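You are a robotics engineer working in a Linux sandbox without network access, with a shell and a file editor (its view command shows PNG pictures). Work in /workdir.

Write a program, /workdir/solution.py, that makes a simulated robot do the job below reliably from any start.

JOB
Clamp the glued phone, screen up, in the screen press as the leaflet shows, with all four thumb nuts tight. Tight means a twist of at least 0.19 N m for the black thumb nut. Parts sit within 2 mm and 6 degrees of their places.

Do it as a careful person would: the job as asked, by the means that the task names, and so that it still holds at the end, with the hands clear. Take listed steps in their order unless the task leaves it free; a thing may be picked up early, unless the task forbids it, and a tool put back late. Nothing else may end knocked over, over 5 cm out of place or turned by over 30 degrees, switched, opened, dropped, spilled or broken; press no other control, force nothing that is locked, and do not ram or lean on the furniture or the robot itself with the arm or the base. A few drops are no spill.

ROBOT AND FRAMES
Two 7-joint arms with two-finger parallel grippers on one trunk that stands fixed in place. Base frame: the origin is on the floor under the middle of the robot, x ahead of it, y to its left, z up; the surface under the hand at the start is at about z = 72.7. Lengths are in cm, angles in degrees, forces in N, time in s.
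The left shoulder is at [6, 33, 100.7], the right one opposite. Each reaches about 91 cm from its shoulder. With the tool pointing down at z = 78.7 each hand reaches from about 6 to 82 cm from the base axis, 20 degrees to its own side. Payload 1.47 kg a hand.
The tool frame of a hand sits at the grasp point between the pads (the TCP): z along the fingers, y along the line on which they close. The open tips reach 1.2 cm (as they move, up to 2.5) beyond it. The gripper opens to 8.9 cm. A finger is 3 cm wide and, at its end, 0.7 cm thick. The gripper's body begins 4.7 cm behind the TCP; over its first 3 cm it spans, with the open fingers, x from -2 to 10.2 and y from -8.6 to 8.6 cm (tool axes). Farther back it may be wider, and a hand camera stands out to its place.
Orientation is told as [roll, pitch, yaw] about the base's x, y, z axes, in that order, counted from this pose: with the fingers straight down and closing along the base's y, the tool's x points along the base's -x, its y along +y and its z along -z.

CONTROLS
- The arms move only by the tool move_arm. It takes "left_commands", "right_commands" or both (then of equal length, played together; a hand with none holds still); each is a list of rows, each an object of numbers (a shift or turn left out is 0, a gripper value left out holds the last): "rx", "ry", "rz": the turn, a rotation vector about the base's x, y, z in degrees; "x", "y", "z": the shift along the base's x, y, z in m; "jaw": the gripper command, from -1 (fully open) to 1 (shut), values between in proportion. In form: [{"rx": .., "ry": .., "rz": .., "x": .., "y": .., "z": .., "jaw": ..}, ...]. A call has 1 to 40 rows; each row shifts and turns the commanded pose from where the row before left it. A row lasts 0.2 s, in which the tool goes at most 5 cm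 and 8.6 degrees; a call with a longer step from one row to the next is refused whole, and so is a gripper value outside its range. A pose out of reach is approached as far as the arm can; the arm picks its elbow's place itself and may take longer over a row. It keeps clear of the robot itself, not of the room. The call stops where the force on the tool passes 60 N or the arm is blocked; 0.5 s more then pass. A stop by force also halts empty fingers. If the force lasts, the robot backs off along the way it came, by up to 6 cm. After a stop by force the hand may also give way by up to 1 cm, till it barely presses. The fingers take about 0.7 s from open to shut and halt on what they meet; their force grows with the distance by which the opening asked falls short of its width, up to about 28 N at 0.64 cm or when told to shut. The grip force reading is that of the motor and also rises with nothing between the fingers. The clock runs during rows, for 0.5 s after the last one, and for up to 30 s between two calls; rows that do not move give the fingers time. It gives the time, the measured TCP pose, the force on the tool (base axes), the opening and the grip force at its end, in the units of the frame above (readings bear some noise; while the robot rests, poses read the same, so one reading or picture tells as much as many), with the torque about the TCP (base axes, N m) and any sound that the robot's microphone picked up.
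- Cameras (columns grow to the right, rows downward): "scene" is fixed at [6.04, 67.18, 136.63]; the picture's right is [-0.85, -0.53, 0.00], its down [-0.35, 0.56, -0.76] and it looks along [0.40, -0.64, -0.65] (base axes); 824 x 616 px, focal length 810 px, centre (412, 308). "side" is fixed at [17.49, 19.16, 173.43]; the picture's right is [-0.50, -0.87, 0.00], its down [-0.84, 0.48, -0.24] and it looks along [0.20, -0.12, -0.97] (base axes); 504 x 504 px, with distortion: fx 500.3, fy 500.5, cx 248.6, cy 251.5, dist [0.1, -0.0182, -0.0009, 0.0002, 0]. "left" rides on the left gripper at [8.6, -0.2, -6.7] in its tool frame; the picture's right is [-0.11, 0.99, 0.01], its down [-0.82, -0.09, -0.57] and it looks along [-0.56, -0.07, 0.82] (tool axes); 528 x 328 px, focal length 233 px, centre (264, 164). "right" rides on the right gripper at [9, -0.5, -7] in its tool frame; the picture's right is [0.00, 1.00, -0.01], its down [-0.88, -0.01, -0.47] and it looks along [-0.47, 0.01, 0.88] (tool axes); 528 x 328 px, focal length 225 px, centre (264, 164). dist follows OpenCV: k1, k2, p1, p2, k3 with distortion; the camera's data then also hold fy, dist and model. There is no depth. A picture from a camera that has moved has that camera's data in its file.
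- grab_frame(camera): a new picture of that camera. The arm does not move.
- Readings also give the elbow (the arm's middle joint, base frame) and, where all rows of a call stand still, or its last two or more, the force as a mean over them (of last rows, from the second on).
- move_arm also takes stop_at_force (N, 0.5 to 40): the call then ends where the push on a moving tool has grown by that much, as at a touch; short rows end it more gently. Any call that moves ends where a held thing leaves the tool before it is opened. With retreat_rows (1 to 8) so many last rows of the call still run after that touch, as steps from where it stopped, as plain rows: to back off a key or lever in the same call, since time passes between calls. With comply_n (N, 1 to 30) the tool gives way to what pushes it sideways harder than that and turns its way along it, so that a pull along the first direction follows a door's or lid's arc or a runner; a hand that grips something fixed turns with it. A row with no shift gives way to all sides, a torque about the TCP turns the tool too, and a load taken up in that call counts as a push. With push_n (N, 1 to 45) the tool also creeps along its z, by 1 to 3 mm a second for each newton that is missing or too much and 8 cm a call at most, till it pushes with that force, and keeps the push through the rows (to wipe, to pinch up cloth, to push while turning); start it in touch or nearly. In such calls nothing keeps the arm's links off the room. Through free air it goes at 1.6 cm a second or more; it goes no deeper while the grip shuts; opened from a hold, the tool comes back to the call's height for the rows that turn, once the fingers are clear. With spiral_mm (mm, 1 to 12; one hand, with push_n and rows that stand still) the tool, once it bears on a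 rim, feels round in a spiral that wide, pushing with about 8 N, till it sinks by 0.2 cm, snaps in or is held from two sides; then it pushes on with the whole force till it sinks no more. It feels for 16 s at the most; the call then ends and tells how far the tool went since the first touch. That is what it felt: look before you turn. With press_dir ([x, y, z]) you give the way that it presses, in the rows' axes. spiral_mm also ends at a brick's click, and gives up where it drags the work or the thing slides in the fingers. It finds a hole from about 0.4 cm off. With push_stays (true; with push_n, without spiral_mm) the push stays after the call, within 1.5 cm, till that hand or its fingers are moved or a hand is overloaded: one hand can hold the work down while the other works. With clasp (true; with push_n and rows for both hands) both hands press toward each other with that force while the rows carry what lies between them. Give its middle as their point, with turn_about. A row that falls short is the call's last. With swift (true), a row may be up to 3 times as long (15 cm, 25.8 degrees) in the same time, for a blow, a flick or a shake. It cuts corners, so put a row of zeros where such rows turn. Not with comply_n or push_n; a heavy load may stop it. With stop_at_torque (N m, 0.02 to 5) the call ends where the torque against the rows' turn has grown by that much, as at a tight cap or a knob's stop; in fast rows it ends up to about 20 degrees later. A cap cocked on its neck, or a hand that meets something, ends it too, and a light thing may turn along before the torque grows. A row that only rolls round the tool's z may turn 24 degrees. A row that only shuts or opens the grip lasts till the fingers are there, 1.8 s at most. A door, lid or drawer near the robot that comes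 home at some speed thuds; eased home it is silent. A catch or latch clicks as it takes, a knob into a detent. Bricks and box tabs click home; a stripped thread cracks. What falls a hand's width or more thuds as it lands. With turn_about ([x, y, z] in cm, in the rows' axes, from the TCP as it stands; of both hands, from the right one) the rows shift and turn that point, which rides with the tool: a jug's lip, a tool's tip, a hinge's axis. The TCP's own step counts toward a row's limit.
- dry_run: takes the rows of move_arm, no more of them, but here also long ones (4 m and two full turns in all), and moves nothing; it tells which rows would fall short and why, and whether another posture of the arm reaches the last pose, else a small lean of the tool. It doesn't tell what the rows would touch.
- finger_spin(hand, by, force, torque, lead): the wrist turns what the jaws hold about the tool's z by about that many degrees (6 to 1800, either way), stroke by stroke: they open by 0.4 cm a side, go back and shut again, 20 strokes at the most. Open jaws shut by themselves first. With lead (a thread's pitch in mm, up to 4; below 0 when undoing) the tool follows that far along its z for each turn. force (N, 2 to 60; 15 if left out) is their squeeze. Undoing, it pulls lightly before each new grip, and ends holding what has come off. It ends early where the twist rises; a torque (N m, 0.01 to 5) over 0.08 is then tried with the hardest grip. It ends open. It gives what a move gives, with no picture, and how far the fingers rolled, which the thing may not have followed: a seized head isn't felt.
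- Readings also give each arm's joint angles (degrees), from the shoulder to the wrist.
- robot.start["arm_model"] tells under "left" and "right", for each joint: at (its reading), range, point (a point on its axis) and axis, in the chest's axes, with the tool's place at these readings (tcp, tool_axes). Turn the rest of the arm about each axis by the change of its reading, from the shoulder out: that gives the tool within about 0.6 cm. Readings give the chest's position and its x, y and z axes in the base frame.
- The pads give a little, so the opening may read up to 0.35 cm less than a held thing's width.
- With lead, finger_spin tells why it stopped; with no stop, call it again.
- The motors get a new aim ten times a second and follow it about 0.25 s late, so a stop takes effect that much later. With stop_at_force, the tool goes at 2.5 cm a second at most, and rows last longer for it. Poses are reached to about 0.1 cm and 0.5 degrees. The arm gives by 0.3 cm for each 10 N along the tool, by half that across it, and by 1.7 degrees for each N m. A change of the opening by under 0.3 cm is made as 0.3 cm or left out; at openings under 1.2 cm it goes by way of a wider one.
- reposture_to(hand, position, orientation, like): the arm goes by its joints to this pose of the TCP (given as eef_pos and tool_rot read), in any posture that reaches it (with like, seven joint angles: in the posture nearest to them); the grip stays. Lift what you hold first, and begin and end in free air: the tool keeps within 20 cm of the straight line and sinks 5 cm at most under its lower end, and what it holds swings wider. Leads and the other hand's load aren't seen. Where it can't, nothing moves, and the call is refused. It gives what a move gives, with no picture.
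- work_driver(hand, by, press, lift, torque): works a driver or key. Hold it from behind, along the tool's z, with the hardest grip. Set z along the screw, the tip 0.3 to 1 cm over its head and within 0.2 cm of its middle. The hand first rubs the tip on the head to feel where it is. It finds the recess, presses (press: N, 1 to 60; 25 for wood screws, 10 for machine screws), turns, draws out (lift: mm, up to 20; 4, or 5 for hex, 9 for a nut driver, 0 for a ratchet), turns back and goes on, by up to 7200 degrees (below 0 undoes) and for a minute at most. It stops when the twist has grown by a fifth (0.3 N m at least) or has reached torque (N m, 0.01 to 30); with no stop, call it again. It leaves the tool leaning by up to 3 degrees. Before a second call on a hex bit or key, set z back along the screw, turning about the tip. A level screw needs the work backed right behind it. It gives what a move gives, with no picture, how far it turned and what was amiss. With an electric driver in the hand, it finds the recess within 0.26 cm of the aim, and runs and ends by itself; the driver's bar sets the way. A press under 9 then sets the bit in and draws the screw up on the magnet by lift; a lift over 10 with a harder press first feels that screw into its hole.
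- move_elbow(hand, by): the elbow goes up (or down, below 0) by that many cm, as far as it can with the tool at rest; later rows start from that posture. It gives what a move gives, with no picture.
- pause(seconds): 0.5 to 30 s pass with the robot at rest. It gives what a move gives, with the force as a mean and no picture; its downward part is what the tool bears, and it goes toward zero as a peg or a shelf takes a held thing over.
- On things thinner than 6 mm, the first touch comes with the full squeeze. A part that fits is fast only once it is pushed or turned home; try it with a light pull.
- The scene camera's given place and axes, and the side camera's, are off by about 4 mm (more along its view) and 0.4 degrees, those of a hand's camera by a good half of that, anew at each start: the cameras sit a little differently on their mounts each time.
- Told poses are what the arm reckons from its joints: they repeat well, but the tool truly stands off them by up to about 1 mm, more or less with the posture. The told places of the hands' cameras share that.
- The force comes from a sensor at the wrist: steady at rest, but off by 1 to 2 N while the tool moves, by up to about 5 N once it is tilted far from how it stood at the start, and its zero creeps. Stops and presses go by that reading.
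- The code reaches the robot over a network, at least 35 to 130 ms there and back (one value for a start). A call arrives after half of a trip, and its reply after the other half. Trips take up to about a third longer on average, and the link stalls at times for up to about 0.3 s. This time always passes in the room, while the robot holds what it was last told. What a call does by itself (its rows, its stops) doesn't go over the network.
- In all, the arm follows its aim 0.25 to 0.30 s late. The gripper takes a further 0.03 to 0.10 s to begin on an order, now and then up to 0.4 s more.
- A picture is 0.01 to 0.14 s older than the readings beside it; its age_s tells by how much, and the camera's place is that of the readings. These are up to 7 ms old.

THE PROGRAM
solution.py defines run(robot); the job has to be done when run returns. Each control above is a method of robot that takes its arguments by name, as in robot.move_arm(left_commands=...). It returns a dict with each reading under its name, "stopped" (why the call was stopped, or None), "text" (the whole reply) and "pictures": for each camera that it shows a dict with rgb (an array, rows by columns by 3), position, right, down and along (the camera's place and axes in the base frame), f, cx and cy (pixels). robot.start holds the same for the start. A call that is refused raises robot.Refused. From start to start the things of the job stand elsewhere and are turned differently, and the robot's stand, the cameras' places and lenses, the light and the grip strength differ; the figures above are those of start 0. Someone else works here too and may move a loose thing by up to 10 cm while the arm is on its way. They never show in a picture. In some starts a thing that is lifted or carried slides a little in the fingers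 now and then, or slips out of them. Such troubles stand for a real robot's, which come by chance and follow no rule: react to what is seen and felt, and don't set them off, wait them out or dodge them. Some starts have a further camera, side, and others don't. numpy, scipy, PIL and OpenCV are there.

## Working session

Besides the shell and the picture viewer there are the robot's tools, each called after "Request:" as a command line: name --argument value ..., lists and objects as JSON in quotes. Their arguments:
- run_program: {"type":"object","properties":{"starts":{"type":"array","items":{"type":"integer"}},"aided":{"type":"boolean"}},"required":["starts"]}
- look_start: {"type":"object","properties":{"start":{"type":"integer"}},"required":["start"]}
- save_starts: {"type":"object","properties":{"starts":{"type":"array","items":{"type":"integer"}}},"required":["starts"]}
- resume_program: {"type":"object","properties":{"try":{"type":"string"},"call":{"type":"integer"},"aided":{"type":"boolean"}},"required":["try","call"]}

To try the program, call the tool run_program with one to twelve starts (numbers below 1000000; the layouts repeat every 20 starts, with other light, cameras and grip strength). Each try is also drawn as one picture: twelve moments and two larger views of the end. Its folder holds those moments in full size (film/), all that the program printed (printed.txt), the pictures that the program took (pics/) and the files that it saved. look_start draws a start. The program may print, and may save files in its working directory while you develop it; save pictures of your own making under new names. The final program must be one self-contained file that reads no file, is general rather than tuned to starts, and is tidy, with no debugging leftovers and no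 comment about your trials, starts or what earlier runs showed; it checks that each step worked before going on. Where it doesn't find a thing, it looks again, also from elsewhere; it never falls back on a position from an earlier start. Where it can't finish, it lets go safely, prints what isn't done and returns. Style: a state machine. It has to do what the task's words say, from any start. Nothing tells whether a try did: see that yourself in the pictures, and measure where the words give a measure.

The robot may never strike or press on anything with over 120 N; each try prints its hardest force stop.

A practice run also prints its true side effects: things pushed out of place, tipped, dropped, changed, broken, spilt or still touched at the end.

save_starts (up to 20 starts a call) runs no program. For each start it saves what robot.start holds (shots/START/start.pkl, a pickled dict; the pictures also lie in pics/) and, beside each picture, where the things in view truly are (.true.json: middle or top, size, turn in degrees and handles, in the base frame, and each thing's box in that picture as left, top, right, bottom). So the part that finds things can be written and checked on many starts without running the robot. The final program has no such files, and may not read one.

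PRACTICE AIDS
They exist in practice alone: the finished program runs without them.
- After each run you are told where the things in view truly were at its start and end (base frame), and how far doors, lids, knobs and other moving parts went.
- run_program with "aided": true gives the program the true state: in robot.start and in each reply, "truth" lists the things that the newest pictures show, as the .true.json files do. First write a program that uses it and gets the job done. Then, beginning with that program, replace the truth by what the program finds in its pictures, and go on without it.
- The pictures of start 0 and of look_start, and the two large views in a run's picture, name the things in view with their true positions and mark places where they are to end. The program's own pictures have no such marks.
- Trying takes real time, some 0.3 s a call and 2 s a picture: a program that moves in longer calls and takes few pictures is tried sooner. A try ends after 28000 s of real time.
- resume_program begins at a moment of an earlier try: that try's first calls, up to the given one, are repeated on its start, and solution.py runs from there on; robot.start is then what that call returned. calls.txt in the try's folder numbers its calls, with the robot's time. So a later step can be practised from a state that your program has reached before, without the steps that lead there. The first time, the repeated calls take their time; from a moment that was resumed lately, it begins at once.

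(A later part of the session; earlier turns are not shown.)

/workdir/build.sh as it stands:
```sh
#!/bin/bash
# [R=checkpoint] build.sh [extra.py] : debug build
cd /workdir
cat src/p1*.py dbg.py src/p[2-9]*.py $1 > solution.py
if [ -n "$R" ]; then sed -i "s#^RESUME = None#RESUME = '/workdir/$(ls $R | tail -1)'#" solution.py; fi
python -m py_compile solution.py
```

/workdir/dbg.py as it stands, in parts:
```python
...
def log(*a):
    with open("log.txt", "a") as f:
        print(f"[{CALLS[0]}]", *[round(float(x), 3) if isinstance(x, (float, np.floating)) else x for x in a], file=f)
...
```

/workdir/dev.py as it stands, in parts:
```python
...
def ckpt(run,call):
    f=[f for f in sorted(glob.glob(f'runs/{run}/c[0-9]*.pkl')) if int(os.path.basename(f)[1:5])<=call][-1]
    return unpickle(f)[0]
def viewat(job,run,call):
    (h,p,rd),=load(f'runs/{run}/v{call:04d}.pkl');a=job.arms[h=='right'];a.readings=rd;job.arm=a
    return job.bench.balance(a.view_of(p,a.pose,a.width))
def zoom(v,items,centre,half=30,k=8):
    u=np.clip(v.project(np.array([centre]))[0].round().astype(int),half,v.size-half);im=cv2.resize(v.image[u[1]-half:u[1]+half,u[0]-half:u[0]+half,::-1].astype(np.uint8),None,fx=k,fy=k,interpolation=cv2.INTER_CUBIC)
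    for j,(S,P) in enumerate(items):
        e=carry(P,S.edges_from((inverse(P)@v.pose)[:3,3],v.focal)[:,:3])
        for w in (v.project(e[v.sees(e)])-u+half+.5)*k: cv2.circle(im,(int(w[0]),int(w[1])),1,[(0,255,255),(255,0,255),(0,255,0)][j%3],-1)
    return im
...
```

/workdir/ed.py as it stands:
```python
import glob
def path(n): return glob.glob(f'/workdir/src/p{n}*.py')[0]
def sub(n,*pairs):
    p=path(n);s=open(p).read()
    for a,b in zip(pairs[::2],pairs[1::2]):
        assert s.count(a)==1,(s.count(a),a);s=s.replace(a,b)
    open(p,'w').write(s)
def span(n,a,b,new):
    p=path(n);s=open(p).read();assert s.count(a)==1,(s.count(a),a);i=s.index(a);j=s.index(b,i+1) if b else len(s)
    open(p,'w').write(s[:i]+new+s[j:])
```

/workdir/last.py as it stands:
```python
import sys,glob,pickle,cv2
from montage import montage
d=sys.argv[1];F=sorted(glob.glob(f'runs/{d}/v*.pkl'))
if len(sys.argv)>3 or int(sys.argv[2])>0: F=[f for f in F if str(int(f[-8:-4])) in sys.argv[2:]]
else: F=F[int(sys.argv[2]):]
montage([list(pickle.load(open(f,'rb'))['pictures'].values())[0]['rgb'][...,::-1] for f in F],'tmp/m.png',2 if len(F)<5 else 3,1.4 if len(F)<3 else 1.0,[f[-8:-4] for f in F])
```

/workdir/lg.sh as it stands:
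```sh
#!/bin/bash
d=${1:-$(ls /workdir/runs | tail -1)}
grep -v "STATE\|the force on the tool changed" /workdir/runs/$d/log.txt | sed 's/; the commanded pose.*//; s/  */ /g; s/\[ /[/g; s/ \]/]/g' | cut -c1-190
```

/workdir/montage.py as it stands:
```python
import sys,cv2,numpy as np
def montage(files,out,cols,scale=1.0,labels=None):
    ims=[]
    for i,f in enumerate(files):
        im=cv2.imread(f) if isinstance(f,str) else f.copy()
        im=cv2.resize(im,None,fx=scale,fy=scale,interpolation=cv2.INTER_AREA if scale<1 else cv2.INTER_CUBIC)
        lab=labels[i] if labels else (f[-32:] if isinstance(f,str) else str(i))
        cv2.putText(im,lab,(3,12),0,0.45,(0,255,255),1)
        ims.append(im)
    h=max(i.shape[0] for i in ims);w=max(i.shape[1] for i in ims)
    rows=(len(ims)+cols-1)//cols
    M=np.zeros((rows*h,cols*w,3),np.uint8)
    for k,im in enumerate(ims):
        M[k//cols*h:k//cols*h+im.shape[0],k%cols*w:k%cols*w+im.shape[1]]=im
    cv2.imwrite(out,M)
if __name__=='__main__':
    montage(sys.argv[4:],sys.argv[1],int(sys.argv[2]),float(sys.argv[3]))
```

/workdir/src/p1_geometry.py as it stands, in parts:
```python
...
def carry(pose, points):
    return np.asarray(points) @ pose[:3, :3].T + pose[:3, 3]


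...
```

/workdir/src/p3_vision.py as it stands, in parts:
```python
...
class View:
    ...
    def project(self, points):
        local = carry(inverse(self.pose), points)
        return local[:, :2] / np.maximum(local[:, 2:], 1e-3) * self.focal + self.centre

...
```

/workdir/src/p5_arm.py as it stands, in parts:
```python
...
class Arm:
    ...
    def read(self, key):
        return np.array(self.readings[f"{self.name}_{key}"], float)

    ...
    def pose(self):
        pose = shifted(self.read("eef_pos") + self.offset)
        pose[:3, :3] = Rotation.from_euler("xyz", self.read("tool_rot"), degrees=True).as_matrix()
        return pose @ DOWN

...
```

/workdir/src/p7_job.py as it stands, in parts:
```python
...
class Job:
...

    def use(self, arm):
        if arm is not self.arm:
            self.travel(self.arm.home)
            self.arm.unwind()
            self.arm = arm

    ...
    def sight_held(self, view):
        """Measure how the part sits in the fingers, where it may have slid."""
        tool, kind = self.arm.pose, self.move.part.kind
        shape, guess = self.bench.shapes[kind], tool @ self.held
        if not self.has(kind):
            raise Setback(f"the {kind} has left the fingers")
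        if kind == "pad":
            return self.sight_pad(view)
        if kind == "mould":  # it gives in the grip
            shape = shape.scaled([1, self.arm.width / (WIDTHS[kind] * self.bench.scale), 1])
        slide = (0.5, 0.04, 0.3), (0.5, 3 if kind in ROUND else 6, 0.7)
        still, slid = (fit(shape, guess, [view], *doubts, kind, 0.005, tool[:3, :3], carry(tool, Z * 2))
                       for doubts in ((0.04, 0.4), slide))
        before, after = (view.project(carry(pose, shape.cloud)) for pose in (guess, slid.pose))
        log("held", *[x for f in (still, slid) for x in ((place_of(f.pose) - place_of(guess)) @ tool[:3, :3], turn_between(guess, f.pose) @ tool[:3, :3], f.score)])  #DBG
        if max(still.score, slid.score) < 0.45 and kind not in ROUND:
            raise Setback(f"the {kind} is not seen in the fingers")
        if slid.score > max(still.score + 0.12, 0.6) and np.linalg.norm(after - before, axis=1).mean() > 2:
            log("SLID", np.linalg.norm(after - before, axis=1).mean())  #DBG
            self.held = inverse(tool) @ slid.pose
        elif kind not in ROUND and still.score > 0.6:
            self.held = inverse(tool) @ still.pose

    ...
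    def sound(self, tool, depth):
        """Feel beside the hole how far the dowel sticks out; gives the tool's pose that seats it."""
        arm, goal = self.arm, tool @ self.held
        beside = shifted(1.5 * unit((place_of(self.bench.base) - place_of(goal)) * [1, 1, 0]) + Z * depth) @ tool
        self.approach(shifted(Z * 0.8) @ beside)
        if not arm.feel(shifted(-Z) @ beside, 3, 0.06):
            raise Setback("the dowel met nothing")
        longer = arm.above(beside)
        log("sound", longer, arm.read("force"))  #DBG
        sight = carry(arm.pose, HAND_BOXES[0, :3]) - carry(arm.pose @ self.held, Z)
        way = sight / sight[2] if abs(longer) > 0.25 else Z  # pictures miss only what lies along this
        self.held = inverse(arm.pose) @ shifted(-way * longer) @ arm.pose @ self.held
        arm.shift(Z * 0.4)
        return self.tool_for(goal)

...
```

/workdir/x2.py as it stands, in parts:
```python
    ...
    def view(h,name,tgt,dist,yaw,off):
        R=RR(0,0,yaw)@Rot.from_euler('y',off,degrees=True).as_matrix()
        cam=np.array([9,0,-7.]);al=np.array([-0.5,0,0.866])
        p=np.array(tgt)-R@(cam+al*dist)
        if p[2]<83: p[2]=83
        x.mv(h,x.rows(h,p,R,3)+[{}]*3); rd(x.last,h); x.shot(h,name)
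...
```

```bash
cd /workdir; for d in runs/040_*; do echo "== $d"; ./lg.sh $(basename $d) | awk '/MOVE dowel/,0' | grep -E "MOVE|sound|first|entry|spiral|turn|touch|SETBACK|pinch" | cut -c1-130; done; ./lg.sh 039_start105 | awk '/\[125\] MOVE/,/\[227\] MOVE/' | grep -v "stock [^d]"
```

```text
== runs/040_start100
[65] MOVE dowel left 0.024 relays 0 [40.88 18.94 74.68] yaw/lean [165. 0. 120. 0.] seat 1
[81] sound 0.01 [0. 0. 0.6]
[90] first [0.05 0.02 -0.09] [0.09 0.05 -0.] [-0.9 0.6 3.] 0.887
[91] entry [0.06 -0.04 -0.27] [0.05 -0.09 -0.1] [-2. 1.2 8.6]
[92] turn [0.08 -0.02 -0.34] [-0.18 -0.26 14.6] [-1.3 0.8 6.5] 15.0 6
[93] turn [0.1 -0.01 -0.38] [0.21 -0.07 29.6] [-1.5 1.3 6.4] 30.0 6
[94] turn [0.1 0. -0.4] [-0.03 -0.37 44.8] [-0.4 2.3 8.] 45.0 6
[95] turn [0.08 0.02 -0.88] [-0.05 -0.09 59.7] [-1.7 2.1 6.9] 60.0 6
[102] touch left [0.08 -0.05 0.05] -220.0 0.0
[105] MOVE dowel right 0.237 relays 0 [33.86 -16.91 74.68] yaw/lean [210. 0. 240. 0.] seat 0
[121] sound -0.02 [-0.1 -0.3 0.8]
[131] first [0.02 0.04 -0.83] [-0.12 0.19 -0.] [-0.1 -0.3 -0.2] 0.887
[132] entry [0.09 0.04 -0.87] [-0.05 -0.09 -0.] [-3.1 -2.8 9.2]
[139] touch right [0.03 0.08 -0.02] -140.0 0.0
== runs/040_start102
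[65] MOVE dowel left 0.032 relays 0 [43.11 41.52 74.11] yaw/lean [194. 0. 119. 0.] seat 1
[80] sound 0.03 [0.4 -0.1 0.3]
[84] first [0.03 -0.03 -0.13] [-0.06 0.31 -0.] [-0.5 0.3 2.9] 0.881
[85] entry [0.07 -0.03 -0.22] [-0.06 0.31 -0.1] [-2. 0.6 9.1]
[86] turn [0.08 -0.02 -0.87] [-0.18 0.24 15.2] [-2.6 1.8 9.3] 15.0 6
[93] touch left [0.03 -0.03 -0.] -220.0 0.0
[94] MOVE dowel left 0.22 relays 0 [31.18 13.73 74.86] yaw/lean [149. 0. 119. 0.] seat 0
[109] sound -0.002 [0. -0.1 0.4]
[112] first [0.03 -0.01 -0.87] [0.36 -0.03 0.] [-0.5 1.2 3.5] 0.881
[113] entry [0.06 -0.01 -0.87] [0.41 -0.11 0.] [-1.5 2.8 7.7]
[120] touch left [0.04 -0.07 -0.03] -200.0 0.0
== runs/040_start104
[67] MOVE dowel left 0.026 relays 0 [49.81 29.67 74.27] yaw/lean [172. 0. 127. 0.] seat 1
[83] sound 0.007 [-0.3 -0.1 0.4]
[91] first [0.03 -0.06 -0.55] [-0.38 -0.17 -0.1] [1.4 -2.1 0.6] 0.909
[92] entry [0.06 -0.05 -0.92] [-0.32 -0.25 -0.] [-1.7 0.7 9.4]
[99] touch left [0.03 -0.07 0.01] -220.0 0.0
[102] MOVE dowel right 2.53 relays 0 [67.68 -29.29 74.27] yaw/lean [142. 20. 248. 20.] seat 0
[118] sound 0.047 [0.2 0.1 0.5]
[121] first [0.08 0.04 -0.13] [0.2 -0.29 0.03] [1.8 0.8 2.6] 0.909
[122] entry [0.15 0.1 -0.32] [0.35 -0.45 0.1] [-0.4 -0.4 8.1]
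[123] turn [0.18 0.05 -0.39] [0.29 -0.49 -14.5] [0.2 0. 6.8] -15.0 5
[124] turn [0.2 0.06 -0.43] [0.42 -0.45 -29.73] [0.4 -1. 6.6] -30.0 5
[125] turn [0.21 0. -0.49] [0.15 -0.43 -44.77] [-0.3 -1.4 7.8] -45.0 5
[126] turn [0.2 -0.04 -0.92] [0.11 -0.31 -59.63] [-0.7 -2.3 7.7] -60.0 5
[133] touch right [0.05 0.06 -0.02] -160.0 20.0
== runs/040_start106
[69] MOVE dowel right 0.059 relays 0 [57.02 -35.79 75.05] yaw/lean [178. 0. 238. 0.] seat 1
[84] sound 0.054 [-0.1 -0.4 0.5]
[94] first [0.02 0.05 -0.16] [0.11 0.17 0.] [0.5 0.8 2.8] 0.911
[95] entry [0.05 0.05 -0.55] [0.05 0.08 0.] [-2. 0. 8.7]
[96] turn [0.05 0.02 -0.63] [0.22 -0.05 -15.] [-1.6 0. 8.7] -15.0 6
[97] turn [0.01 -0. -0.93] [0.14 -0. -30.1] [-1. 0.3 7.] -30.0 6
[104] touch right [0.01 -0. 0.01] -160.0 0.0
[105] MOVE dowel right 0.613 relays 0 [42.47 10.26 75.05] yaw/lean [223. 0. 239. 0.] seat 0
[120] sound 0.014 [0.1 -0.3 1.]
[124] first [0.02 0.03 -0.16] [0.17 -0.1 -0.] [-1. -0.7 2.8] 0.911
[125] entry [0.03 0.03 -0.34] [0.17 -0.1 -0.] [-4.3 -2.2 9.3]
[126] turn [0.05 0.01 -0.39] [0.14 0.01 -15.] [-3.2 -2.2 7.9] -15.0 6
[127] turn [0.07 0.01 -0.92] [0.07 0.07 -29.6] [-2.2 -2.5 7.2] -30.0 6
[134] touch right [0.01 -0.01 0.01] -160.0 0.0
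== runs/040_start109
[65] MOVE dowel left 0.259 relays 0 [31.99 6.79 73.38] yaw/lean [130. 0. 130. 0.] seat 1
[81] sound 0.031 [0.6 -0.1 0.6]
[89] first [0.02 0.01 -0.8] [-0.09 -0.21 0.] [0.5 0. -0.2] 0.855
[90] entry [0.08 0.01 -0.84] [-0.23 -0.19 -0.] [-2.2 2.4 9.3]
[97] touch left [0.03 -0.05 -0.09] -220.0 0.0
[101] MOVE dowel right 0.167 relays 0 [38.4 -15.16 74.1] yaw/lean [205. 0. 250. 0.] seat 0
[117] sound 0.017 [0.2 -0.4 1.]
[120] first [0.03 0.01 -0.1] [-0.09 0.03 -0.] [2.1 -1. 2.5] 0.855
[121] entry [0.04 0.02 -0.11] [-0.22 -0.03 -0.] [-0.8 -3. 8.9]
[122] turn [0.03 0. -0.23] [-0.31 0.05 -15.2] [0.3 -3.4 7.6] -15.0 6
[123] turn [0.03 0.01 -0.29] [-0.36 0.01 -30.1] [1. -2.3 5.9] -30.0 6
[124] turn [0.04 0. -0.34] [-0.08 0.07 -45.3] [0.9 -2.4 5.9] -45.0 6
[125] turn [0.05 -0.03 -0.84] [0. -0. -60.] [0.4 -3. 7.2] -60.0 6
[132] touch right [0.05 0.05 0.01] -140.0 0.0
== runs/040_start114
[67] MOVE dowel left 0.11 relays 0 [52.09 12.76 75.45] yaw/lean [151. 0. 106. 0.] seat 1
[83] sound 0.011 [0.2 0.2 0.4]
[93] first [0.03 -0.01 -0.14] [0.12 -0.07 -0.] [-0.4 0.6 2.7] 0.859
[94] entry [0.04 -0.06 -0.2] [0.12 -0.07 -0.] [-3.3 2.5 8.8]
[95] turn [0.07 -0.03 -0.31] [-0.14 -0.17 14.8] [-2.9 2.7 8.8] 15.0 6
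[96] turn [0.09 -0.04 -0.36] [-0.26 -0.16 29.9] [-2.7 1.7 6.7] 30.0 6
[97] turn [0.09 -0.01 -0.39] [-0. -0. 45.1] [-1.8 2.2 7.8] 45.0 6
[98] turn [0.06 0.02 -0.84] [0.16 -0.29 60.] [-0.9 1.6 7.1] 60.0 6
[105] touch left [0.06 -0.08 -0.05] -220.0 0.0
[106] MOVE dowel left 1.673 relays 0 [54.03 25.83 75.45] yaw/lean [121. 10. 121. 10.] seat 0
[121] sound 0.021 [0.4 -0.2 0.5]
[131] first [0.03 0. -0.12] [-0.14 0.03 0.02] [-1.5 1. 2.5] 0.859
[132] entry [0.08 -0.07 -0.33] [-0.34 -0.21 0.04] [-2.2 1.2 7.7]
[133] turn [0.1 -0.08 -0.37] [-0.23 -0.19 14.74] [-2.1 1.4 8.] 15.0 6
[134] turn [0.12 -0.01 -0.43] [-0.21 -0.36 29.75] [-2.1 1.5 7.3] 30.0 6
[135] turn [0.05 0.01 -0.86] [-0.22 -0.47 44.95] [-2.2 2.1 7.4] 45.0 6
[142] touch left [0.02 0. 0.] -200.0 20.0
== runs/040_start117
[65] MOVE dowel left 0.044 relays 0 [50.62 18.58 75.42] yaw/lean [159. 0. 114. 0.] seat 1
[81] sound 0.033 [-0.2 -0.1 0.4]
[91] first [0.03 -0.08 -0.14] [-0.14 -0.17 0.] [-1.1 0.9 2.5] 0.918
[92] entry [0.04 -0.08 -0.34] [-0.1 -0.26 0.] [-2.3 1.9 9.2]
[93] turn [0.04 -0.06 -0.43] [-0.14 0.03 14.8] [-1.6 1.8 6.6] 15.0 6
[94] turn [0.07 -0.04 -0.52] [-0.16 -0.13 29.8] [-1.6 2.3 6.5] 30.0 6
[95] turn [0.07 0.01 -0.92] [-0.21 -0.22 45.] [-1.4 3.5 8.3] 45.0 6
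[102] touch left [0.04 -0. 0.02] -220.0 0.0
[105] MOVE dowel right 0.04 relays 0 [37.95 -19.74 75.42] yaw/lean [204. 0. 234. 0.] seat 0
[124] sound -0.168 [0. 1.2 1.5]
[130] first [0.03 0.01 0.01] [-0.28 -0. -0.] [-0.6 0.7 2.9] 0.918
[131] entry [0.03 0.02 0.01] [-0.36 0.06 -0.1] [-3.9 -1.3 9.3]
[132] turn [0. 0.17 -0.] [0.08 -0.03 -14.9] [-0.6 1.3 5.8] -15.0 6
[133] turn [0.13 0.15 0.] [0.02 0.18 -29.7] [-1. 1.1 7.1] -30.0 6
[134] turn [0.15 0.11 0.] [-0.07 -0.02 -44.8] [-1.2 1.2 6.7] -45.0 6
[135] turn [0.18 0.11 -0.] [0.06 -0.06 -59.9] [0.2 1. 6.8] -60.0 6
[136] turn [0.21 0.06 -0.] [0.26 -0.01 -74.8] [0.3 1.2 6.5] -75.0 6
[137] turn [0.28 0.03 0.01] [0.49 -0.01 -89.8] [0. 1.5 7.5] -90.0 6
[138] spiral [-0.01 0.06 -0.02] [0.27 -0.05 -90.8] [-0.3 -0.5 9.5]
[139] turn [-0.06 0.16 0.01] [0.26 0.38 -105.] [-1.3 0.4 8.5] -15.0 6
[140] turn [-0.03 0.17 0.] [0.19 0.25 -119.9] [0.8 1.3 6.4] -30.0 6
[141] turn [-0.04 0.19 0.] [0.35 0.21 -134.6] [0.4 1.8 6.5] -45.0 6
[142] turn [-0.1 0.22 -0.9] [-0.23 0.42 -150.] [-1.4 1.9 7.1] -60.0 6
[149] touch right [0.11 0.07 0.02] -160.0 0.0
== runs/040_start119
[70] MOVE dowel right 0.133 relays 0 [52.72 -29.41 73.22] yaw/lean [188. 0. 248. 0.] seat 1
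[85] sound 0.035 [-0.4 0. 1.1]
[95] first [-0.01 0.05 -0.15] [-0.09 0.04 -0.] [-1.1 -0.3 3.] 0.875
[96] entry [0.06 0.08 -0.23] [-0.09 0.04 -0.] [-4.4 -1.1 9.3]
[97] turn [0.08 0.05 -0.34] [0. -0. -15.1] [-3. -1.1 6.6] -15.0 6
[98] turn [0.11 0.03 -0.38] [0.18 -0.27 -30.1] [-1.2 -0.8 7.3] -30.0 6
[99] turn [0.12 -0.01 -0.41] [0. -0. -44.9] [-1.2 -0.4 6.9] -45.0 6
[100] turn [0.07 -0.02 -0.87] [0.13 -0.17 -60.] [-1.1 -1.6 8.3] -60.0 6
[107] touch right [0.11 0.02 0.05] -160.0 0.0
[108] MOVE dowel right 1.723 relays 0 [57.93 -16.24 73.96] yaw/lean [158. 10. 233. 10.] seat 0
[124] sound 0.007 [-0.6 0. 1.5]
[134] first [0.01 -0.05 -0.12] [0.04 -0.28 0.07] [-1.1 0.2 1.5] 0.875
[135] entry [0.05 -0.03 -0.15] [0.14 -0.48 0.05] [-3.6 -0.7 8.]
[136] turn [0.05 -0.04 -0.28] [0.15 -0.42 -14.73] [-2.4 -1.1 6.4] -15.0 6
[137] turn [0.07 -0.06 -0.34] [-0.03 -0.28 -29.63] [-1.8 -1.3 6.7] -30.0 6
[138] turn [0.09 -0.08 -0.36] [0.3 -0.3 -44.78] [-2.6 -1.4 7.1] -45.0 6
[139] turn [0.08 -0.11 -0.87] [0.16 -0.39 -60.] [-1.9 -1.4 7.5] -60.0 6
[146] touch right [0.12 0. 0.06] -160.0 20.0
[125] MOVE dowel right 25.128 relays 1 [73.66 -16.75 72.46] yaw/lean [347. -28. 167. 62.] seat None
[128] tuck right 38 20 0.058
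[129] seen [-0.09 0.03 0.] 90.0 [0.54 0.73] [-0.01 0. 0.] 0.529
[131] seen [-0.11 -0.03 -0.06] 90.0 [0.64 0.79] [-0.01 -0.02 -0.01] 0.614
[134] down [0. -0.01 0.25] True
[136] grip -0.061 26.5 [1.3 0.1 0.7]
[137] stop: stopped in row 5 (right hand): the held thing left the tool
[137] SETBACK the dowel did not come up 
[157] again [0.04 0.18 0.] -0.072 0.91 0
[157] stock dowel [74.42 -15.99 72.46] t90 q0.93
[159] tuck left 56 18 0.042
[161] MOVE dowel right 23.716 relays 1 [74.42 -15.99 72.46] yaw/lean [346. -28. 167. 62.] seat None
[164] tuck right 21 21 0.01
[165] seen [-0.32 -0.12 0.] 90.0 [0.82 0.76] [0. 0. 0.] 0.605
[167] seen [0.02 0.05 0.] 90.0 [0.87 0.86] [0.01 0.02 0.] 0.821
[170] down [0.13 0.01 0.01] True
[172] grip 0.029 27.8 [-0.3 -1.4 2.]
[176] tuck right 40 10 0.028
[177] held [0.04 0.02 0.04] [-0.04 0. -0.01] 0.877 [-0.01 0.03 0.1] [-0.08 -0.24 -0.02] 0.892
[177] press [0.07 -0.02 0.] [-0.19 -0.39 -0.14] 0.921 755
[180] held [0.04 -0.01 0.03] [-0.01 -0.09 -0.06] 0.864 [-0.04 -0. 0.11] [-0.05 -0.66 -0.28] 0.887
[180] press [-0.01 0.04 0.] [-0.23 -0.51 -0.] 0.874 1161
[182] put down [-0.02 0.09 0.13]
[185] MOVE dowel right 1.198 relays 0 [52.95 -12.43 75.41] yaw/lean [197. -0. 227. 0.] seat 0
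[187] tuck right 36 20 0.058
[188] seen [0.1 0.12 0.] 0.0 [0.96 0.71] [0. 0. 0.] 0.927
[190] seen [-0.03 0. 0.] 0.0 [0.98 0.72] [-0.02 -0. 0.] 0.998
[192] down [-0.03 0.05 0.01] False
[193] grip 0.029 27.8 [-0.1 -0.3 -0.2]
[195] short [59.76 -15.05 84.68] [66.99 -17.9 84.64] [0.13 -0.15 15.36] [6. 76.4 69.1 33. 114.8 -90.7 -175.2]
[195] SETBACK the hand fell short 
[199] put down [0.05 0. -0.01]
[205] tuck right 34 26 0.067
[208] tuck right 41 25 0.058
[211] tuck right 30 13 0.088
[214] tuck right 46 34 0.071
[217] tuck left 23 6 0.068
[224] again [-0.07 0.14 0.] 0.035 0.829 0
[224] stock dowel [53.07 -12.14 75.41] t0 q0.96
[227] MOVE dowel right 0.256 relays 0 [53.07 -12.14 75.41] yaw/lean [197. 0. 227. 0.] seat 0
```

```bash
cd /workdir && ./lg.sh 040_start117 | awk '/\[105\] MOVE/,/first/'; python last.py 040_start117 109 115 118 121; grep -h "sound" runs/040*/log.txt | wc -l
```

```text
[105] MOVE dowel right 0.04 relays 0 [37.95 -19.74 75.42] yaw/lean [204. 0. 234. 0.] seat 0
[107] seen [-0.07 0.09 0.] 0.0 [0.99 0.75] [0. 0. 0.] 0.972
[109] seen [0.01 -0. 0.] 0.0 [1. 0.75] [0. 0. 0.] 0.998
[111] down [0. 0.01 0.01] False
[112] grip 0.046 27.7 [-0.4 0.5 1.1]
[115] tuck right 22 16 0.042
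[116] held [-0.02 -0.04 -0.01] [0.04 -0.08 0.] 0.857 [-0.17 0.05 0.15] [-0.09 0.44 -0.05] 0.919
[116] press [-0.26 -0.03 0.] [-0.08 -0.62 0.3] 0.828 833
[119] held [-0.02 0.09 -0.02] [-0.13 0.03 -0.] 0.739 [-0.35 0.1 0.19] [-0.27 -0.42 -0.16] 0.904
[119] SLID 2.54
[119] press [0.11 0.03 0.] [-0.25 0.15 0.08] 0.821 1013
[122] held [0.04 0.05 0.03] [-0.17 0.11 -0.03] 0.852 [0.1 0.06 0.02] [-0.27 1.57 -0.06] 0.896
[122] press [0.02 -0.02 0.] [-0.08 0.02 0.] 0.768 992
[124] sound -0.168 [0. 1.2 1.5]
[130] first [0.03 0.01 0.01] [-0.28 -0. -0.] [-0.6 0.7 2.9] 0.918
16
```

```bash
cd /workdir && cat src/p1_geometry.py src/p3_vision.py; sed -n 60,120p src/p2_models.py
```

```text
"""Clamp the glued phone in the screen press, in the leaflet's order.

Dowels, mould, phone, foam pad, stop sleeves, pressure plate, washers, thumb nuts.

Each hand's camera is calibrated on its own fingers. Every thing is then located by
fitting the edges of its model to pictures, and every part is guided home by a picture
that shows both the part and the press. Lengths are in cm, angles in degrees.
"""
import contextlib
import copy
import itertools
from dataclasses import dataclass, replace
from enum import Enum, auto
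from functools import cached_property

import cv2
import numpy as np
from scipy.spatial.transform import Rotation

# ---------------------------------------------------------------- geometry

X, Y, Z = np.eye(3)


def unit(v):
    return v / np.maximum(np.linalg.norm(v, axis=-1, keepdims=True), 1e-9)


def wrap(angle):
    return (angle + 180) % 360 - 180


def shifted(vector):
    pose = np.eye(4)
    pose[:3, 3] = vector
    return pose


def turned(vector, about=(0, 0, 0)):
    pose = np.eye(4)
    pose[:3, :3] = cv2.Rodrigues(np.radians(np.asarray(vector, float)))[0]
    pose[:3, 3] = about - pose[:3, :3] @ about
    return pose


def inverse(pose):
    return np.linalg.inv(pose)


def carry(pose, points):
    return np.asarray(points) @ pose[:3, :3].T + pose[:3, 3]


def place_of(pose):
    return pose[:3, 3].copy()


def turn_between(a, b):
    """The rotation vector, in base axes, that turns pose a like pose b."""
    return Rotation.from_matrix(b[:3, :3] @ a[:3, :3].T).as_rotvec(degrees=True)


def distance(a, b):
    return np.linalg.norm(a[:3, 3] - b[:3, 3])


def angle_between(u, v):
    return np.degrees(np.arccos(np.clip(u @ v, -1, 1)))


def swing_between(u, v):
    """The least rotation vector that turns direction u into v."""
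    return unit(np.cross(u, v)) * angle_between(u, v)


def heading(v):
    return np.degrees(np.arctan2(v[1], v[0]))


def yaw_of(pose):
    return heading(pose[:3, 0])


def tilt_of(pose):
    return angle_between(pose[:3, 2], Z)


def level(position, yaw=0.0):
    return shifted(position) @ turned(Z * yaw)


def compass(count):
    """So many level unit vectors, evenly spread."""
    a = np.arange(count) * 2 * np.pi / count
    return np.c_[np.cos(a), np.sin(a), 0 * a]


def spread(low, high, step):
    return np.linspace(low, high, int(np.ceil((high - low) / step)) + 1)


def lattice(*axes):
    return np.stack(np.meshgrid(*axes, indexing="ij"), -1).reshape(-1, len(axes))


# ---------------------------------------------------------------- pictures

class View:
    """A picture with its camera's pose, and the things known to stand in its way."""

    def __init__(self, picture, pose=None):
        rgb = picture["rgb"]
        self.pose = camera_pose(picture) if pose is None else pose
        self.focal = picture["f"]
        self.centre = np.array([picture["cx"], picture["cy"]]) - 0.5
        self.size = np.array(rgb.shape[1::-1])
        if "dist" in picture:
            ideal = np.diag([self.focal, self.focal, 1.0])
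            ideal[:2, 2] = self.centre
            lens = ideal.copy()
            lens[1, 1] = picture["fy"]
            rgb = cv2.undistort(rgb, lens, np.array(picture["dist"], float), None, ideal)
        self.image = cv2.GaussianBlur(rgb.astype(np.float32), (0, 0), 0.6)
        steps = np.linalg.norm(np.diff(self.image[::4], axis=1), axis=2)
        self.grain = 0.7 + np.median(steps)
        self.covers = []  # (shape, pose, margin)
        self.grey = np.full(3, 140.0)  # the tray's colour in this picture
        self._features = {}

    def project(self, points):
        local = carry(inverse(self.pose), points)
        return local[:, :2] / np.maximum(local[:, 2:], 1e-3) * self.focal + self.centre

    def sees(self, points, border=3):
        pixels = self.project(points)
        seen = ((pixels > border) & (pixels < self.size - 1 - border)).all(1)
        for shape, pose, margin in self.covers:
            into = inverse(pose)
            seen[seen] = ~shape.hides(carry(into, points[seen]), (into @ self.pose)[:3, 3], margin)
        return seen

    @cached_property
    def clear(self):
        """A picture that is 1 where nothing known stands in the way, else 0."""
        columns, rows = (np.arange(1.5, n, 4) for n in self.size)
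        rays = (lattice(rows, columns)[:, ::-1] - self.centre) / self.focal
        seen = self.sees(carry(self.pose, 100 * np.c_[rays, np.ones(len(rays))]), border=2)
        return cv2.resize(seen.reshape(len(rows), -1).astype(np.float32), self.size)

    def without(self, outlines):
        """The same view, blind within the outline of each set of points."""
        view = copy.copy(self)
        view.clear = self.clear.copy()
        for points in outlines:
            ahead = points[carry(inverse(self.pose), points)[:, 2] > 2]
            if len(ahead):
                hull = cv2.convexHull(self.project(ahead).round().astype(np.int32))
                cv2.fillConvexPoly(view.clear, hull, 0)
                cv2.polylines(view.clear, [hull], True, 0, 4)
        return view

    def behind(self, covers):
        """The same view, with more things known to stand in its way."""
        view = copy.copy(self)
        view.covers = self.covers + covers
        return view

    def colours(self, points):
        """The colours at those of the points that are in sight."""
        pixels = self.project(points[self.sees(points)]).round().astype(int)
        return self.image[pixels[:, 1], pixels[:, 0]]

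    def feature(self, kind):
        if kind not in self._features:
            self._features[kind] = likeness(kind, self.image, self.grey)
        return self._features[kind]


def camera_pose(picture):
    pose = shifted(picture["position"])
    axes = np.array([picture["right"], picture["down"], picture["along"]]).T
    pose[:3, :3] = Rotation.from_matrix(axes).as_matrix()
    return pose


def sample(image, pixels):
    pixels = np.ascontiguousarray(pixels, np.float32)
    return cv2.remap(image, pixels, None, cv2.INTER_CUBIC, borderMode=cv2.BORDER_REPLICATE)


def likeness(kind, colours, grey):
    """How much colours look like a kind of thing: about 0 on the tray, 1 on the thing."""
    r, g, b = np.moveaxis(np.log((colours + 8) / (grey + 8)).astype(np.float32), -1, 0)
    if kind == "sleeve":
        return np.clip((r - g - 0.25) / 0.55, 0, 1.5)
    if kind == "dowel":
        return np.clip((np.minimum(r, g + 0.1) - b) / 0.6 - 3 * np.maximum(r - g - 0.5, 0), 0, 1.5)
    if kind == "mould":
        return np.clip(np.minimum(b - r - 0.2, 4 * (b - g) + 0.2) / 0.6, 0, 1.5)
    if kind == "table":
        return np.clip(np.minimum(g - r, 2 * (g - b) + 0.6) / 0.25, -0.5, 2.5)
    if kind == "washer":
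        return np.clip((r + np.clip(r - b, -0.1, 0.2)) / 0.35, -1.5, 3)
    return -np.maximum(np.maximum(r, g), b) / 0.8


@dataclass
class Fit:
    pose: np.ndarray
    scale: float = 1.0
    score: float = 0.0  # the share of the edges in sight that the pictures bear out
    length: float = 0.0  # of the edges in sight, in pixels


class Profiles:
    """The strength of a picture's edges across each visible edge of a posed shape."""

    def __init__(self, view, shape, pose, scale, pivot, span, kind):
        eye = (inverse(pose) @ view.pose)[:3, 3] / scale
        edges = shape.edges_from(eye, view.focal) * scale
        edges = edges[view.sees(carry(pose, edges[:, :3]))]
        self.count = len(edges)
        if not self.count:
            return
        points = carry(pose, edges[:, :3])
        pixels = view.project(points)
        along = (view.project(carry(pose, edges[:, :3] + 0.01 * edges[:, 3:])) - pixels) * 100
        self.length = np.minimum(np.linalg.norm(along, axis=1), 3.0)
        along = unit(along)
        self.across = along[:, ::-1] * [1, -1]
        self.step = 0.25 if span < 6 else 0.5
        gap = int(1 / self.step)
        offsets = np.arange(-np.ceil(span) - 0.5, np.ceil(span) + 0.6, self.step)
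        self.offsets = offsets[gap // 2:-gap // 2]
        spots = pixels[:, None] + offsets[:, None] * self.across[:, None]
        image = view.image if kind is None else 70 * view.feature(kind)
        values = np.atleast_3d(sum(sample(image, spots + k * along[:, None]) for k in (-1, 0, 1)))
        self.slope = np.linalg.norm(values[:, gap:] - values[:, :-gap], axis=2) / 3 / view.grain
        local = carry(inverse(view.pose), points)
        moves = np.c_[self.across, -(self.across * local[:, :2]).sum(1) / local[:, 2]]
        moves = moves * view.focal / local[:, 2:] @ view.pose[:3, :3].T
        self.jacobian = np.c_[moves, np.radians(np.cross(points - pivot, moves)),
                              (moves * (points - place_of(pose))).sum(1)]

    def merit(self, changes, blur):
        """How well the edges would meet after each of these changes of the pose."""
        strength = cv2.GaussianBlur(self.slope ** 2 / (self.slope ** 2 + 25), (31, 1), blur)
        column = (self.jacobian @ changes.T - self.offsets[0]) / self.step
        column = np.clip(column.round().astype(int), 0, len(self.offsets) - 1)
        return self.length @ np.take_along_axis(strength, column, 1)

    def nearest(self, width):
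        """For each sample the offset of the likeliest edge, and how distinct that is."""
        slope, rows = self.slope, np.arange(self.count)
        peaks = (slope[:, 1:-1] >= slope[:, 2:]) & (slope[:, 1:-1] >= slope[:, :-2])
        rank = peaks * slope[:, 1:-1] * np.exp(-0.5 * (self.offsets[1:-1] / width) ** 2)
        best = rank.argmax(1) + 1
        a, b, c = (slope[rows, best + k] for k in (-1, 0, 1))
        between = np.clip(0.5 * (a - c) / np.minimum(a - 2 * b + c, -1e-6), -1, 1)
        return self.offsets[best] + self.step * between, np.clip((b - 0.9) / 1.3, 0, 1)


def fit(shape, guess, views, shift, swing, kind=None, stretch=0.0, axes=np.eye(3),
        pivot=None, slack=0.25, noise=0.5):
    """Fit a shape's edges to pictures.

    shift, swing (along and about the axes) and stretch tell how far off the guess may be.
    kind names the colour that guides the first, coarse search. Each of several pictures
    may be off as a whole by slack pixels. shape may be a list, one for each picture.
    """
    shapes = shape if isinstance(shape, list) else [shape] * len(views)
    if pivot is None:
        pivot = carry(guess, shapes[0].middle)
    basis = np.zeros((7, 7))
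    basis[:3, :3], basis[3:6, 3:6], basis[6, 6] = axes * shift, axes * swing, stretch

    def posed(state):
        change = basis @ state[:7]
        return shifted(change[:3]) @ turned(change[3:6], pivot) @ guess, 1 + change[6]

    def measure(state, span, colour):
        found = [Profiles(v, s, *posed(state), pivot, span, colour) for v, s in zip(views, shapes)]
        return [(i, p) for i, p in enumerate(found) if p.count]

    state = np.zeros(7 + 2 * len(views))
    profiles = measure(state, 2, None)
    if not profiles:
        return Fit(guess)
    doubt = max(np.linalg.norm(p.jacobian @ basis, axis=1).mean() for _, p in profiles)
    trials = np.random.default_rng(0).normal(size=(700, 7))
    trials[0], breadth = 0, 1.2
    while doubt * breadth > 1.0:
        changes = trials * breadth
        profiles = measure(state, np.clip(3 * doubt * breadth, 6, 45), kind)
        merit = sum(p.merit(changes @ basis.T, 1 + 0.4 * doubt * breadth) for _, p in profiles)
        merit = merit * (1 - 0.01 * ((state[:7] + changes)[:, basis.any(0)] ** 2).sum(1))
        state[:7] += changes[merit.argmax()]
        breadth *= 0.4
    for width, colour in ((2.0, kind), (1.5, kind), (1.2, None), (0.9, None), (0.9, None)):
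        rows = []
        for i, p in measure(state, 5, colour):
            jacobian = np.zeros((p.count, len(state)))
            jacobian[:, :7] = p.jacobian @ basis
            jacobian[:, 7 + 2 * i:9 + 2 * i] = p.across * slack * (len(views) > 1)
            rows.append(np.c_[np.transpose(p.nearest(width)), p.length, jacobian])
        if not rows:
            return Fit(guess)
        rows = np.vstack(rows)
        (offset, distinct, length), jacobian = rows[:, :3].T, rows[:, 3:]
        offset = offset + jacobian[:, :7] @ state[:7]
        for tolerance in width * np.array([1.0, 0.7, 0.5, 0.4]):
            miss = offset - jacobian @ state
            weight = distinct * length / 3 / noise ** 2 / (1 + (miss / tolerance) ** 2)
            normal = jacobian.T @ (jacobian * weight[:, None]) + np.eye(len(state))
            state = np.linalg.solve(normal, jacobian.T @ (weight * offset))
    met = np.clip(1.5 - np.abs(offset - jacobian @ state), 0, 1)
    return Fit(*posed(state), (met * distinct) @ length / length.sum(), length.sum())


def chart_of(views, kind, points):
    """How much each of a grid of points looks like a kind of thing in the pictures."""
    total, weights = np.zeros((2,) + points.shape[:2], np.float32)
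    for view in views:
        pixels = view.project(points.reshape(-1, 3)).reshape(*points.shape[:2], 2).clip(-9, 9999)
        look = place_of(view.pose) - points
        weight = (sample(view.clear, pixels) > 0.9) * (look[..., 2] / (look ** 2).sum(2)) ** 3
        total += weight * sample(view.feature(kind), pixels)
        weights += weight
    return total / np.maximum(weights, 1e-20)


def stands_out(chart, box, yaw, band, cell):
    """For each cell, how much a box there (a disc, without hy) differs from the band round it."""
    mx, my, hx, hy = box
    reach = int((np.hypot(abs(mx) + hx, abs(my) + hy) + band) / cell) + 1
    rows, columns = np.mgrid[-reach:reach + 1, -reach:reach + 1] * cell
    c, s = np.cos(np.radians(yaw)), np.sin(np.radians(yaw))
    x, y = np.abs(c * rows + s * columns - mx), np.abs(c * columns - s * rows - my)
    out = np.maximum(x - hx, y - hy) if hy else np.hypot(x, y) - hx
    inner, outer = (out < 0) & (out > -2 * band), (out > 0.3 * band) & (out < band)
    return cv2.filter2D(chart, -1, inner / inner.sum() - outer / outer.sum())


def peaks(scores, floor, apart, most):
    """(layer, row, column) of the highest places in a stack of charts."""
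    best = scores.max(0)
    rows, columns = np.nonzero((best > floor) & (best >= cv2.dilate(best, np.ones((apart, apart)))))
    order = np.argsort(-best[rows, columns])[:most]
    return [(scores[:, r, c].argmax(), r, c) for r, c in zip(rows[order], columns[order])]


def overlap(views, kind, points):
    """How well the outline of these points agrees with a patch of the kind's colour."""
    common, either = 0.0, 1e-6
    for view in views:
        pixels = view.project(points)
        band = int(0.5 * view.focal / np.linalg.norm(points[0] - place_of(view.pose))) + 1
        low = np.clip(pixels.min(0) - band - 1, 0, view.size).astype(int)
        high = np.clip(pixels.max(0) + band + 2, 0, view.size).astype(int)
        if (high - low).min() < 3 or np.abs(pixels).max() > 2000:
            continue
        hull = cv2.convexHull(((pixels - low) * 16).astype(np.int32))
        inner = cv2.fillConvexPoly(np.zeros((high - low)[::-1], np.uint8), hull, 1, shift=4)
        outer = cv2.dilate(inner, np.ones((2 * band + 1,) * 2)) - inner
        window = np.s_[low[1]:high[1], low[0]:high[0]]
        like, clear = view.feature(kind)[window], view.clear[window] > 0.9
        if (inner * clear).sum() > 10 and (outer * clear).sum() > 10:
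            around = np.percentile(like[(outer > 0) & clear], 40)
            contrast = max(np.percentile(like[(inner > 0) & clear], 60) - around, 0.5)
            patch = (like > around + contrast / 2) & clear
            common += (inner * patch).sum()
            either += (inner * clear).sum() + (outer * patch).sum()
    return common / either



    def add(self, other, offset=(0, 0, 0), scale=1.0):
        edges, solids = other.edges.copy(), other.solids.copy()
        for rows in (edges, solids):
            rows[:, :6] *= np.resize(scale, 6)
            rows[:, :3] += offset
        self.edges = np.vstack([self.edges, edges])
        self.solids = np.vstack([self.solids, solids])
        self.cloud = np.vstack([self.cloud, other.cloud * scale + offset])
        return self

    def scaled(self, scale):
        return Shape().add(self, scale=scale)

    @property
    def middle(self):
        return (self.cloud.min(0) + self.cloud.max(0)) / 2

    def hides(self, points, eye, grow=-0.01):
        """Which of the points the shape covers, seen from the eye."""
        hidden = np.zeros(len(points), bool)
        ray = eye - points + 1e-9
        for solid in self.solids[self.solids[:, 7] == 0]:
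            start, half = points - solid[:3], solid[3:6] + grow
            a, b = (-half - start) / ray, (half - start) / ray
            enter = np.maximum(np.minimum(a, b).max(1), 0)
            leave = np.minimum(np.maximum(a, b).min(1), 1)
            if solid[6]:
                square = (ray[:, :2] ** 2).sum(1)
                nearest = -(start[:, :2] * ray[:, :2]).sum(1) / square
                chord = nearest ** 2 - ((start[:, :2] ** 2).sum(1) - half[0] ** 2) / square
                chord = np.sqrt(np.maximum(chord, 0))
                enter = np.maximum(enter, nearest - chord)
                leave = np.minimum(leave, nearest + chord)
            hidden |= enter < leave
        return hidden

    def edges_from(self, eye, focal):
        """Points and steps of the edges that a camera at the eye sees."""
        edges = self.edges
        look = eye - edges[:, :3]
        face, side = (look * edges[:, 6:9]).sum(1), (look * edges[:, 9:12]).sum(1)
        mark = (edges[:, 6:9] == edges[:, 9:12]).all(1)
        apart = edges[:, 12] * side * focal / (look ** 2).sum(1) > 3
        seen = [edges[(face * side < 0) | ((face > 0) & (mark | apart)), :6]]
        for x, y, z, radius, _, half in self.solids[self.solids[:, 6] > 0, :6]:
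            toward = (eye - [x, y, z]) * [1, 1, 0]
            cosine = radius / max(np.linalg.norm(toward), 1e-6)
            count = int(2 * half / 0.15)
            if cosine < 0.9 and count:
                heights = np.outer(((np.arange(count) + 0.5) * 2 / count - 1) * half, Z)
                for sine in np.sqrt(1 - cosine ** 2) * np.array([-1, 1]):
                    out = cosine * unit(toward) + sine * np.cross(Z, unit(toward))
                    seen.append(np.c_[[x, y, z] + radius * out + heights, [Z * 0.15] * count])
        seen = np.vstack(seen)
        return seen[~self.hides(seen[:, :3], eye)]


# The kit at scale 1. Its frame: the middle of the press's top face, x toward the leaflet.
CORNERS = ((1, 1), (-1, -1), (1, -1), (-1, 1))
STUDS = [(5.63 * a, 4.66 * b) for a, b in CORNERS]
```

```bash
cd /workdir && cat > t41.py <<'E'
from dev import *
run='040_start117'
job=ckpt(run,114); B=job.bench; ims=[]
for c in (116,119,122):
    v=viewat(job,run,c); P=job.arm.pose@job.held
    ims+= [zoom(v,[],carry(P,Z*1.3),30,6), zoom(v,[(B.shapes['dowel'],P)],carry(P,Z*1.3),30,6)]
montage(ims[::2]+ims[1::2],'tmp/m.png',3,1.0,['']*6)
E
python t41.py
```

```text
(no output)
```

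View /workdir/tmp/m.png

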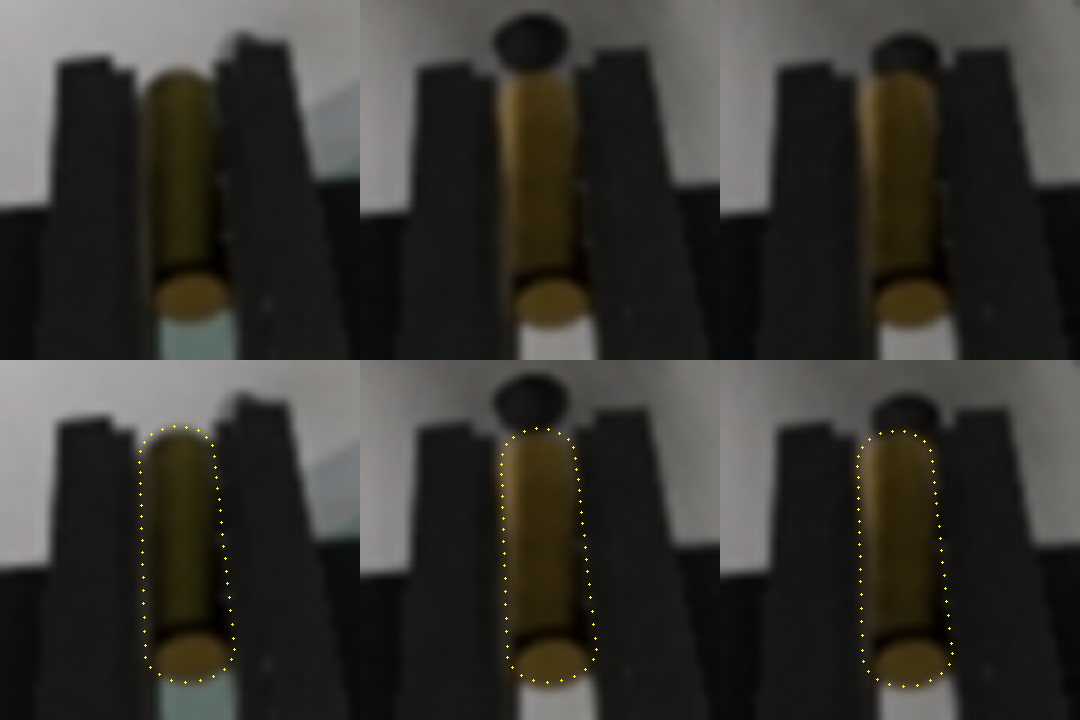

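```bash
cd /workdir && cat > e43.py <<'E'
from ed import *
sub(7,'''        before, after = (view.project(carry(pose, shape.cloud)) for pose in (guess, slid.pose))
''','''        before, after = (view.project(carry(pose, shape.cloud))[:, 1] for pose in (guess, slid.pose))
''','''np.linalg.norm(after - before, axis=1).mean() > 2:
            log("SLID", np.linalg.norm(after - before, axis=1).mean())  #DBG''','''np.abs(after - before).mean() > 1.8:
            log("SLID", np.abs(after - before).mean())  #DBG''',
'if abs(longer) > 0.25 else Z','if abs(longer) > 0.12 else Z',
'''    def use(self, arm):
        if arm is not self.arm:
''','''    def use(self, arm):
        """Work with this arm. The one at work goes to rest if it's the other, or its wrist is flipped."""
        if arm is not self.arm or arm.read("joint angles")[5] < 0:
''')
E
python e43.py && cp -r src src_bak5 && ./build.sh && grep -h "short" runs/03[4-9]*/log.txt | head
```

```text
[171] short [ 60.63 -40.91  80.77] [ 60.58 -41.44  77.76] [ 0.32  0.21 -0.41] [ -54.3   54.3   35.    88.9   29.5   72.5 -127.8]
[208] short [ 60.64 -41.49  78.55] [ 60.59 -41.45  77.78] [-0.21 -0.08  0.06] [ -24.4   52.1   -6.8   84.2   57.9   88.5 -142.6]
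[700] short [ 45.94 -20.92  86.13] [ 42.88 -30.81  86.01] [  0.06   0.7  -17.59] [-74.1  26.4  93.3 135.7 -35.1  50.9 -50.9]
[533] short [ 58.25 -25.07  84.58] [ 66.73 -13.09  84.63] [-0.08 -0.31 25.15] [  5.6  19.6   3.2 112.6  -1.3  48.   17.9]
[563] short [ 66.72 -13.06  84.67] [ 66.73 -13.09  84.63] [ 0.07  0.12 -0.05] [ 38.6  43.4 -28.9  79.7  21.9  62.4 -10.6]
[112] short [49.61  4.47 86.18] [49.76  4.43 86.25] [-0.33  0.13 -0.18] [-16.6  18.3  50.2 123.2 -17.   36.9 -11.6]
[413] short [59.01 15.12 86.86] [61.49 22.17 84.63] [-0.1  -0.   20.46] [  45.    71.5  -15.4   21.2   14.7   87.9 -130.5]
[413] SETBACK the hand fell short 
[435] short [58.82 15.32 86.81] [61.39 22.15 84.63] [-0.1   0.   19.57] [  41.2   69.     5.6   25.3   -5.2   85.7 -125.8]
[435] SETBACK the hand fell short 
```

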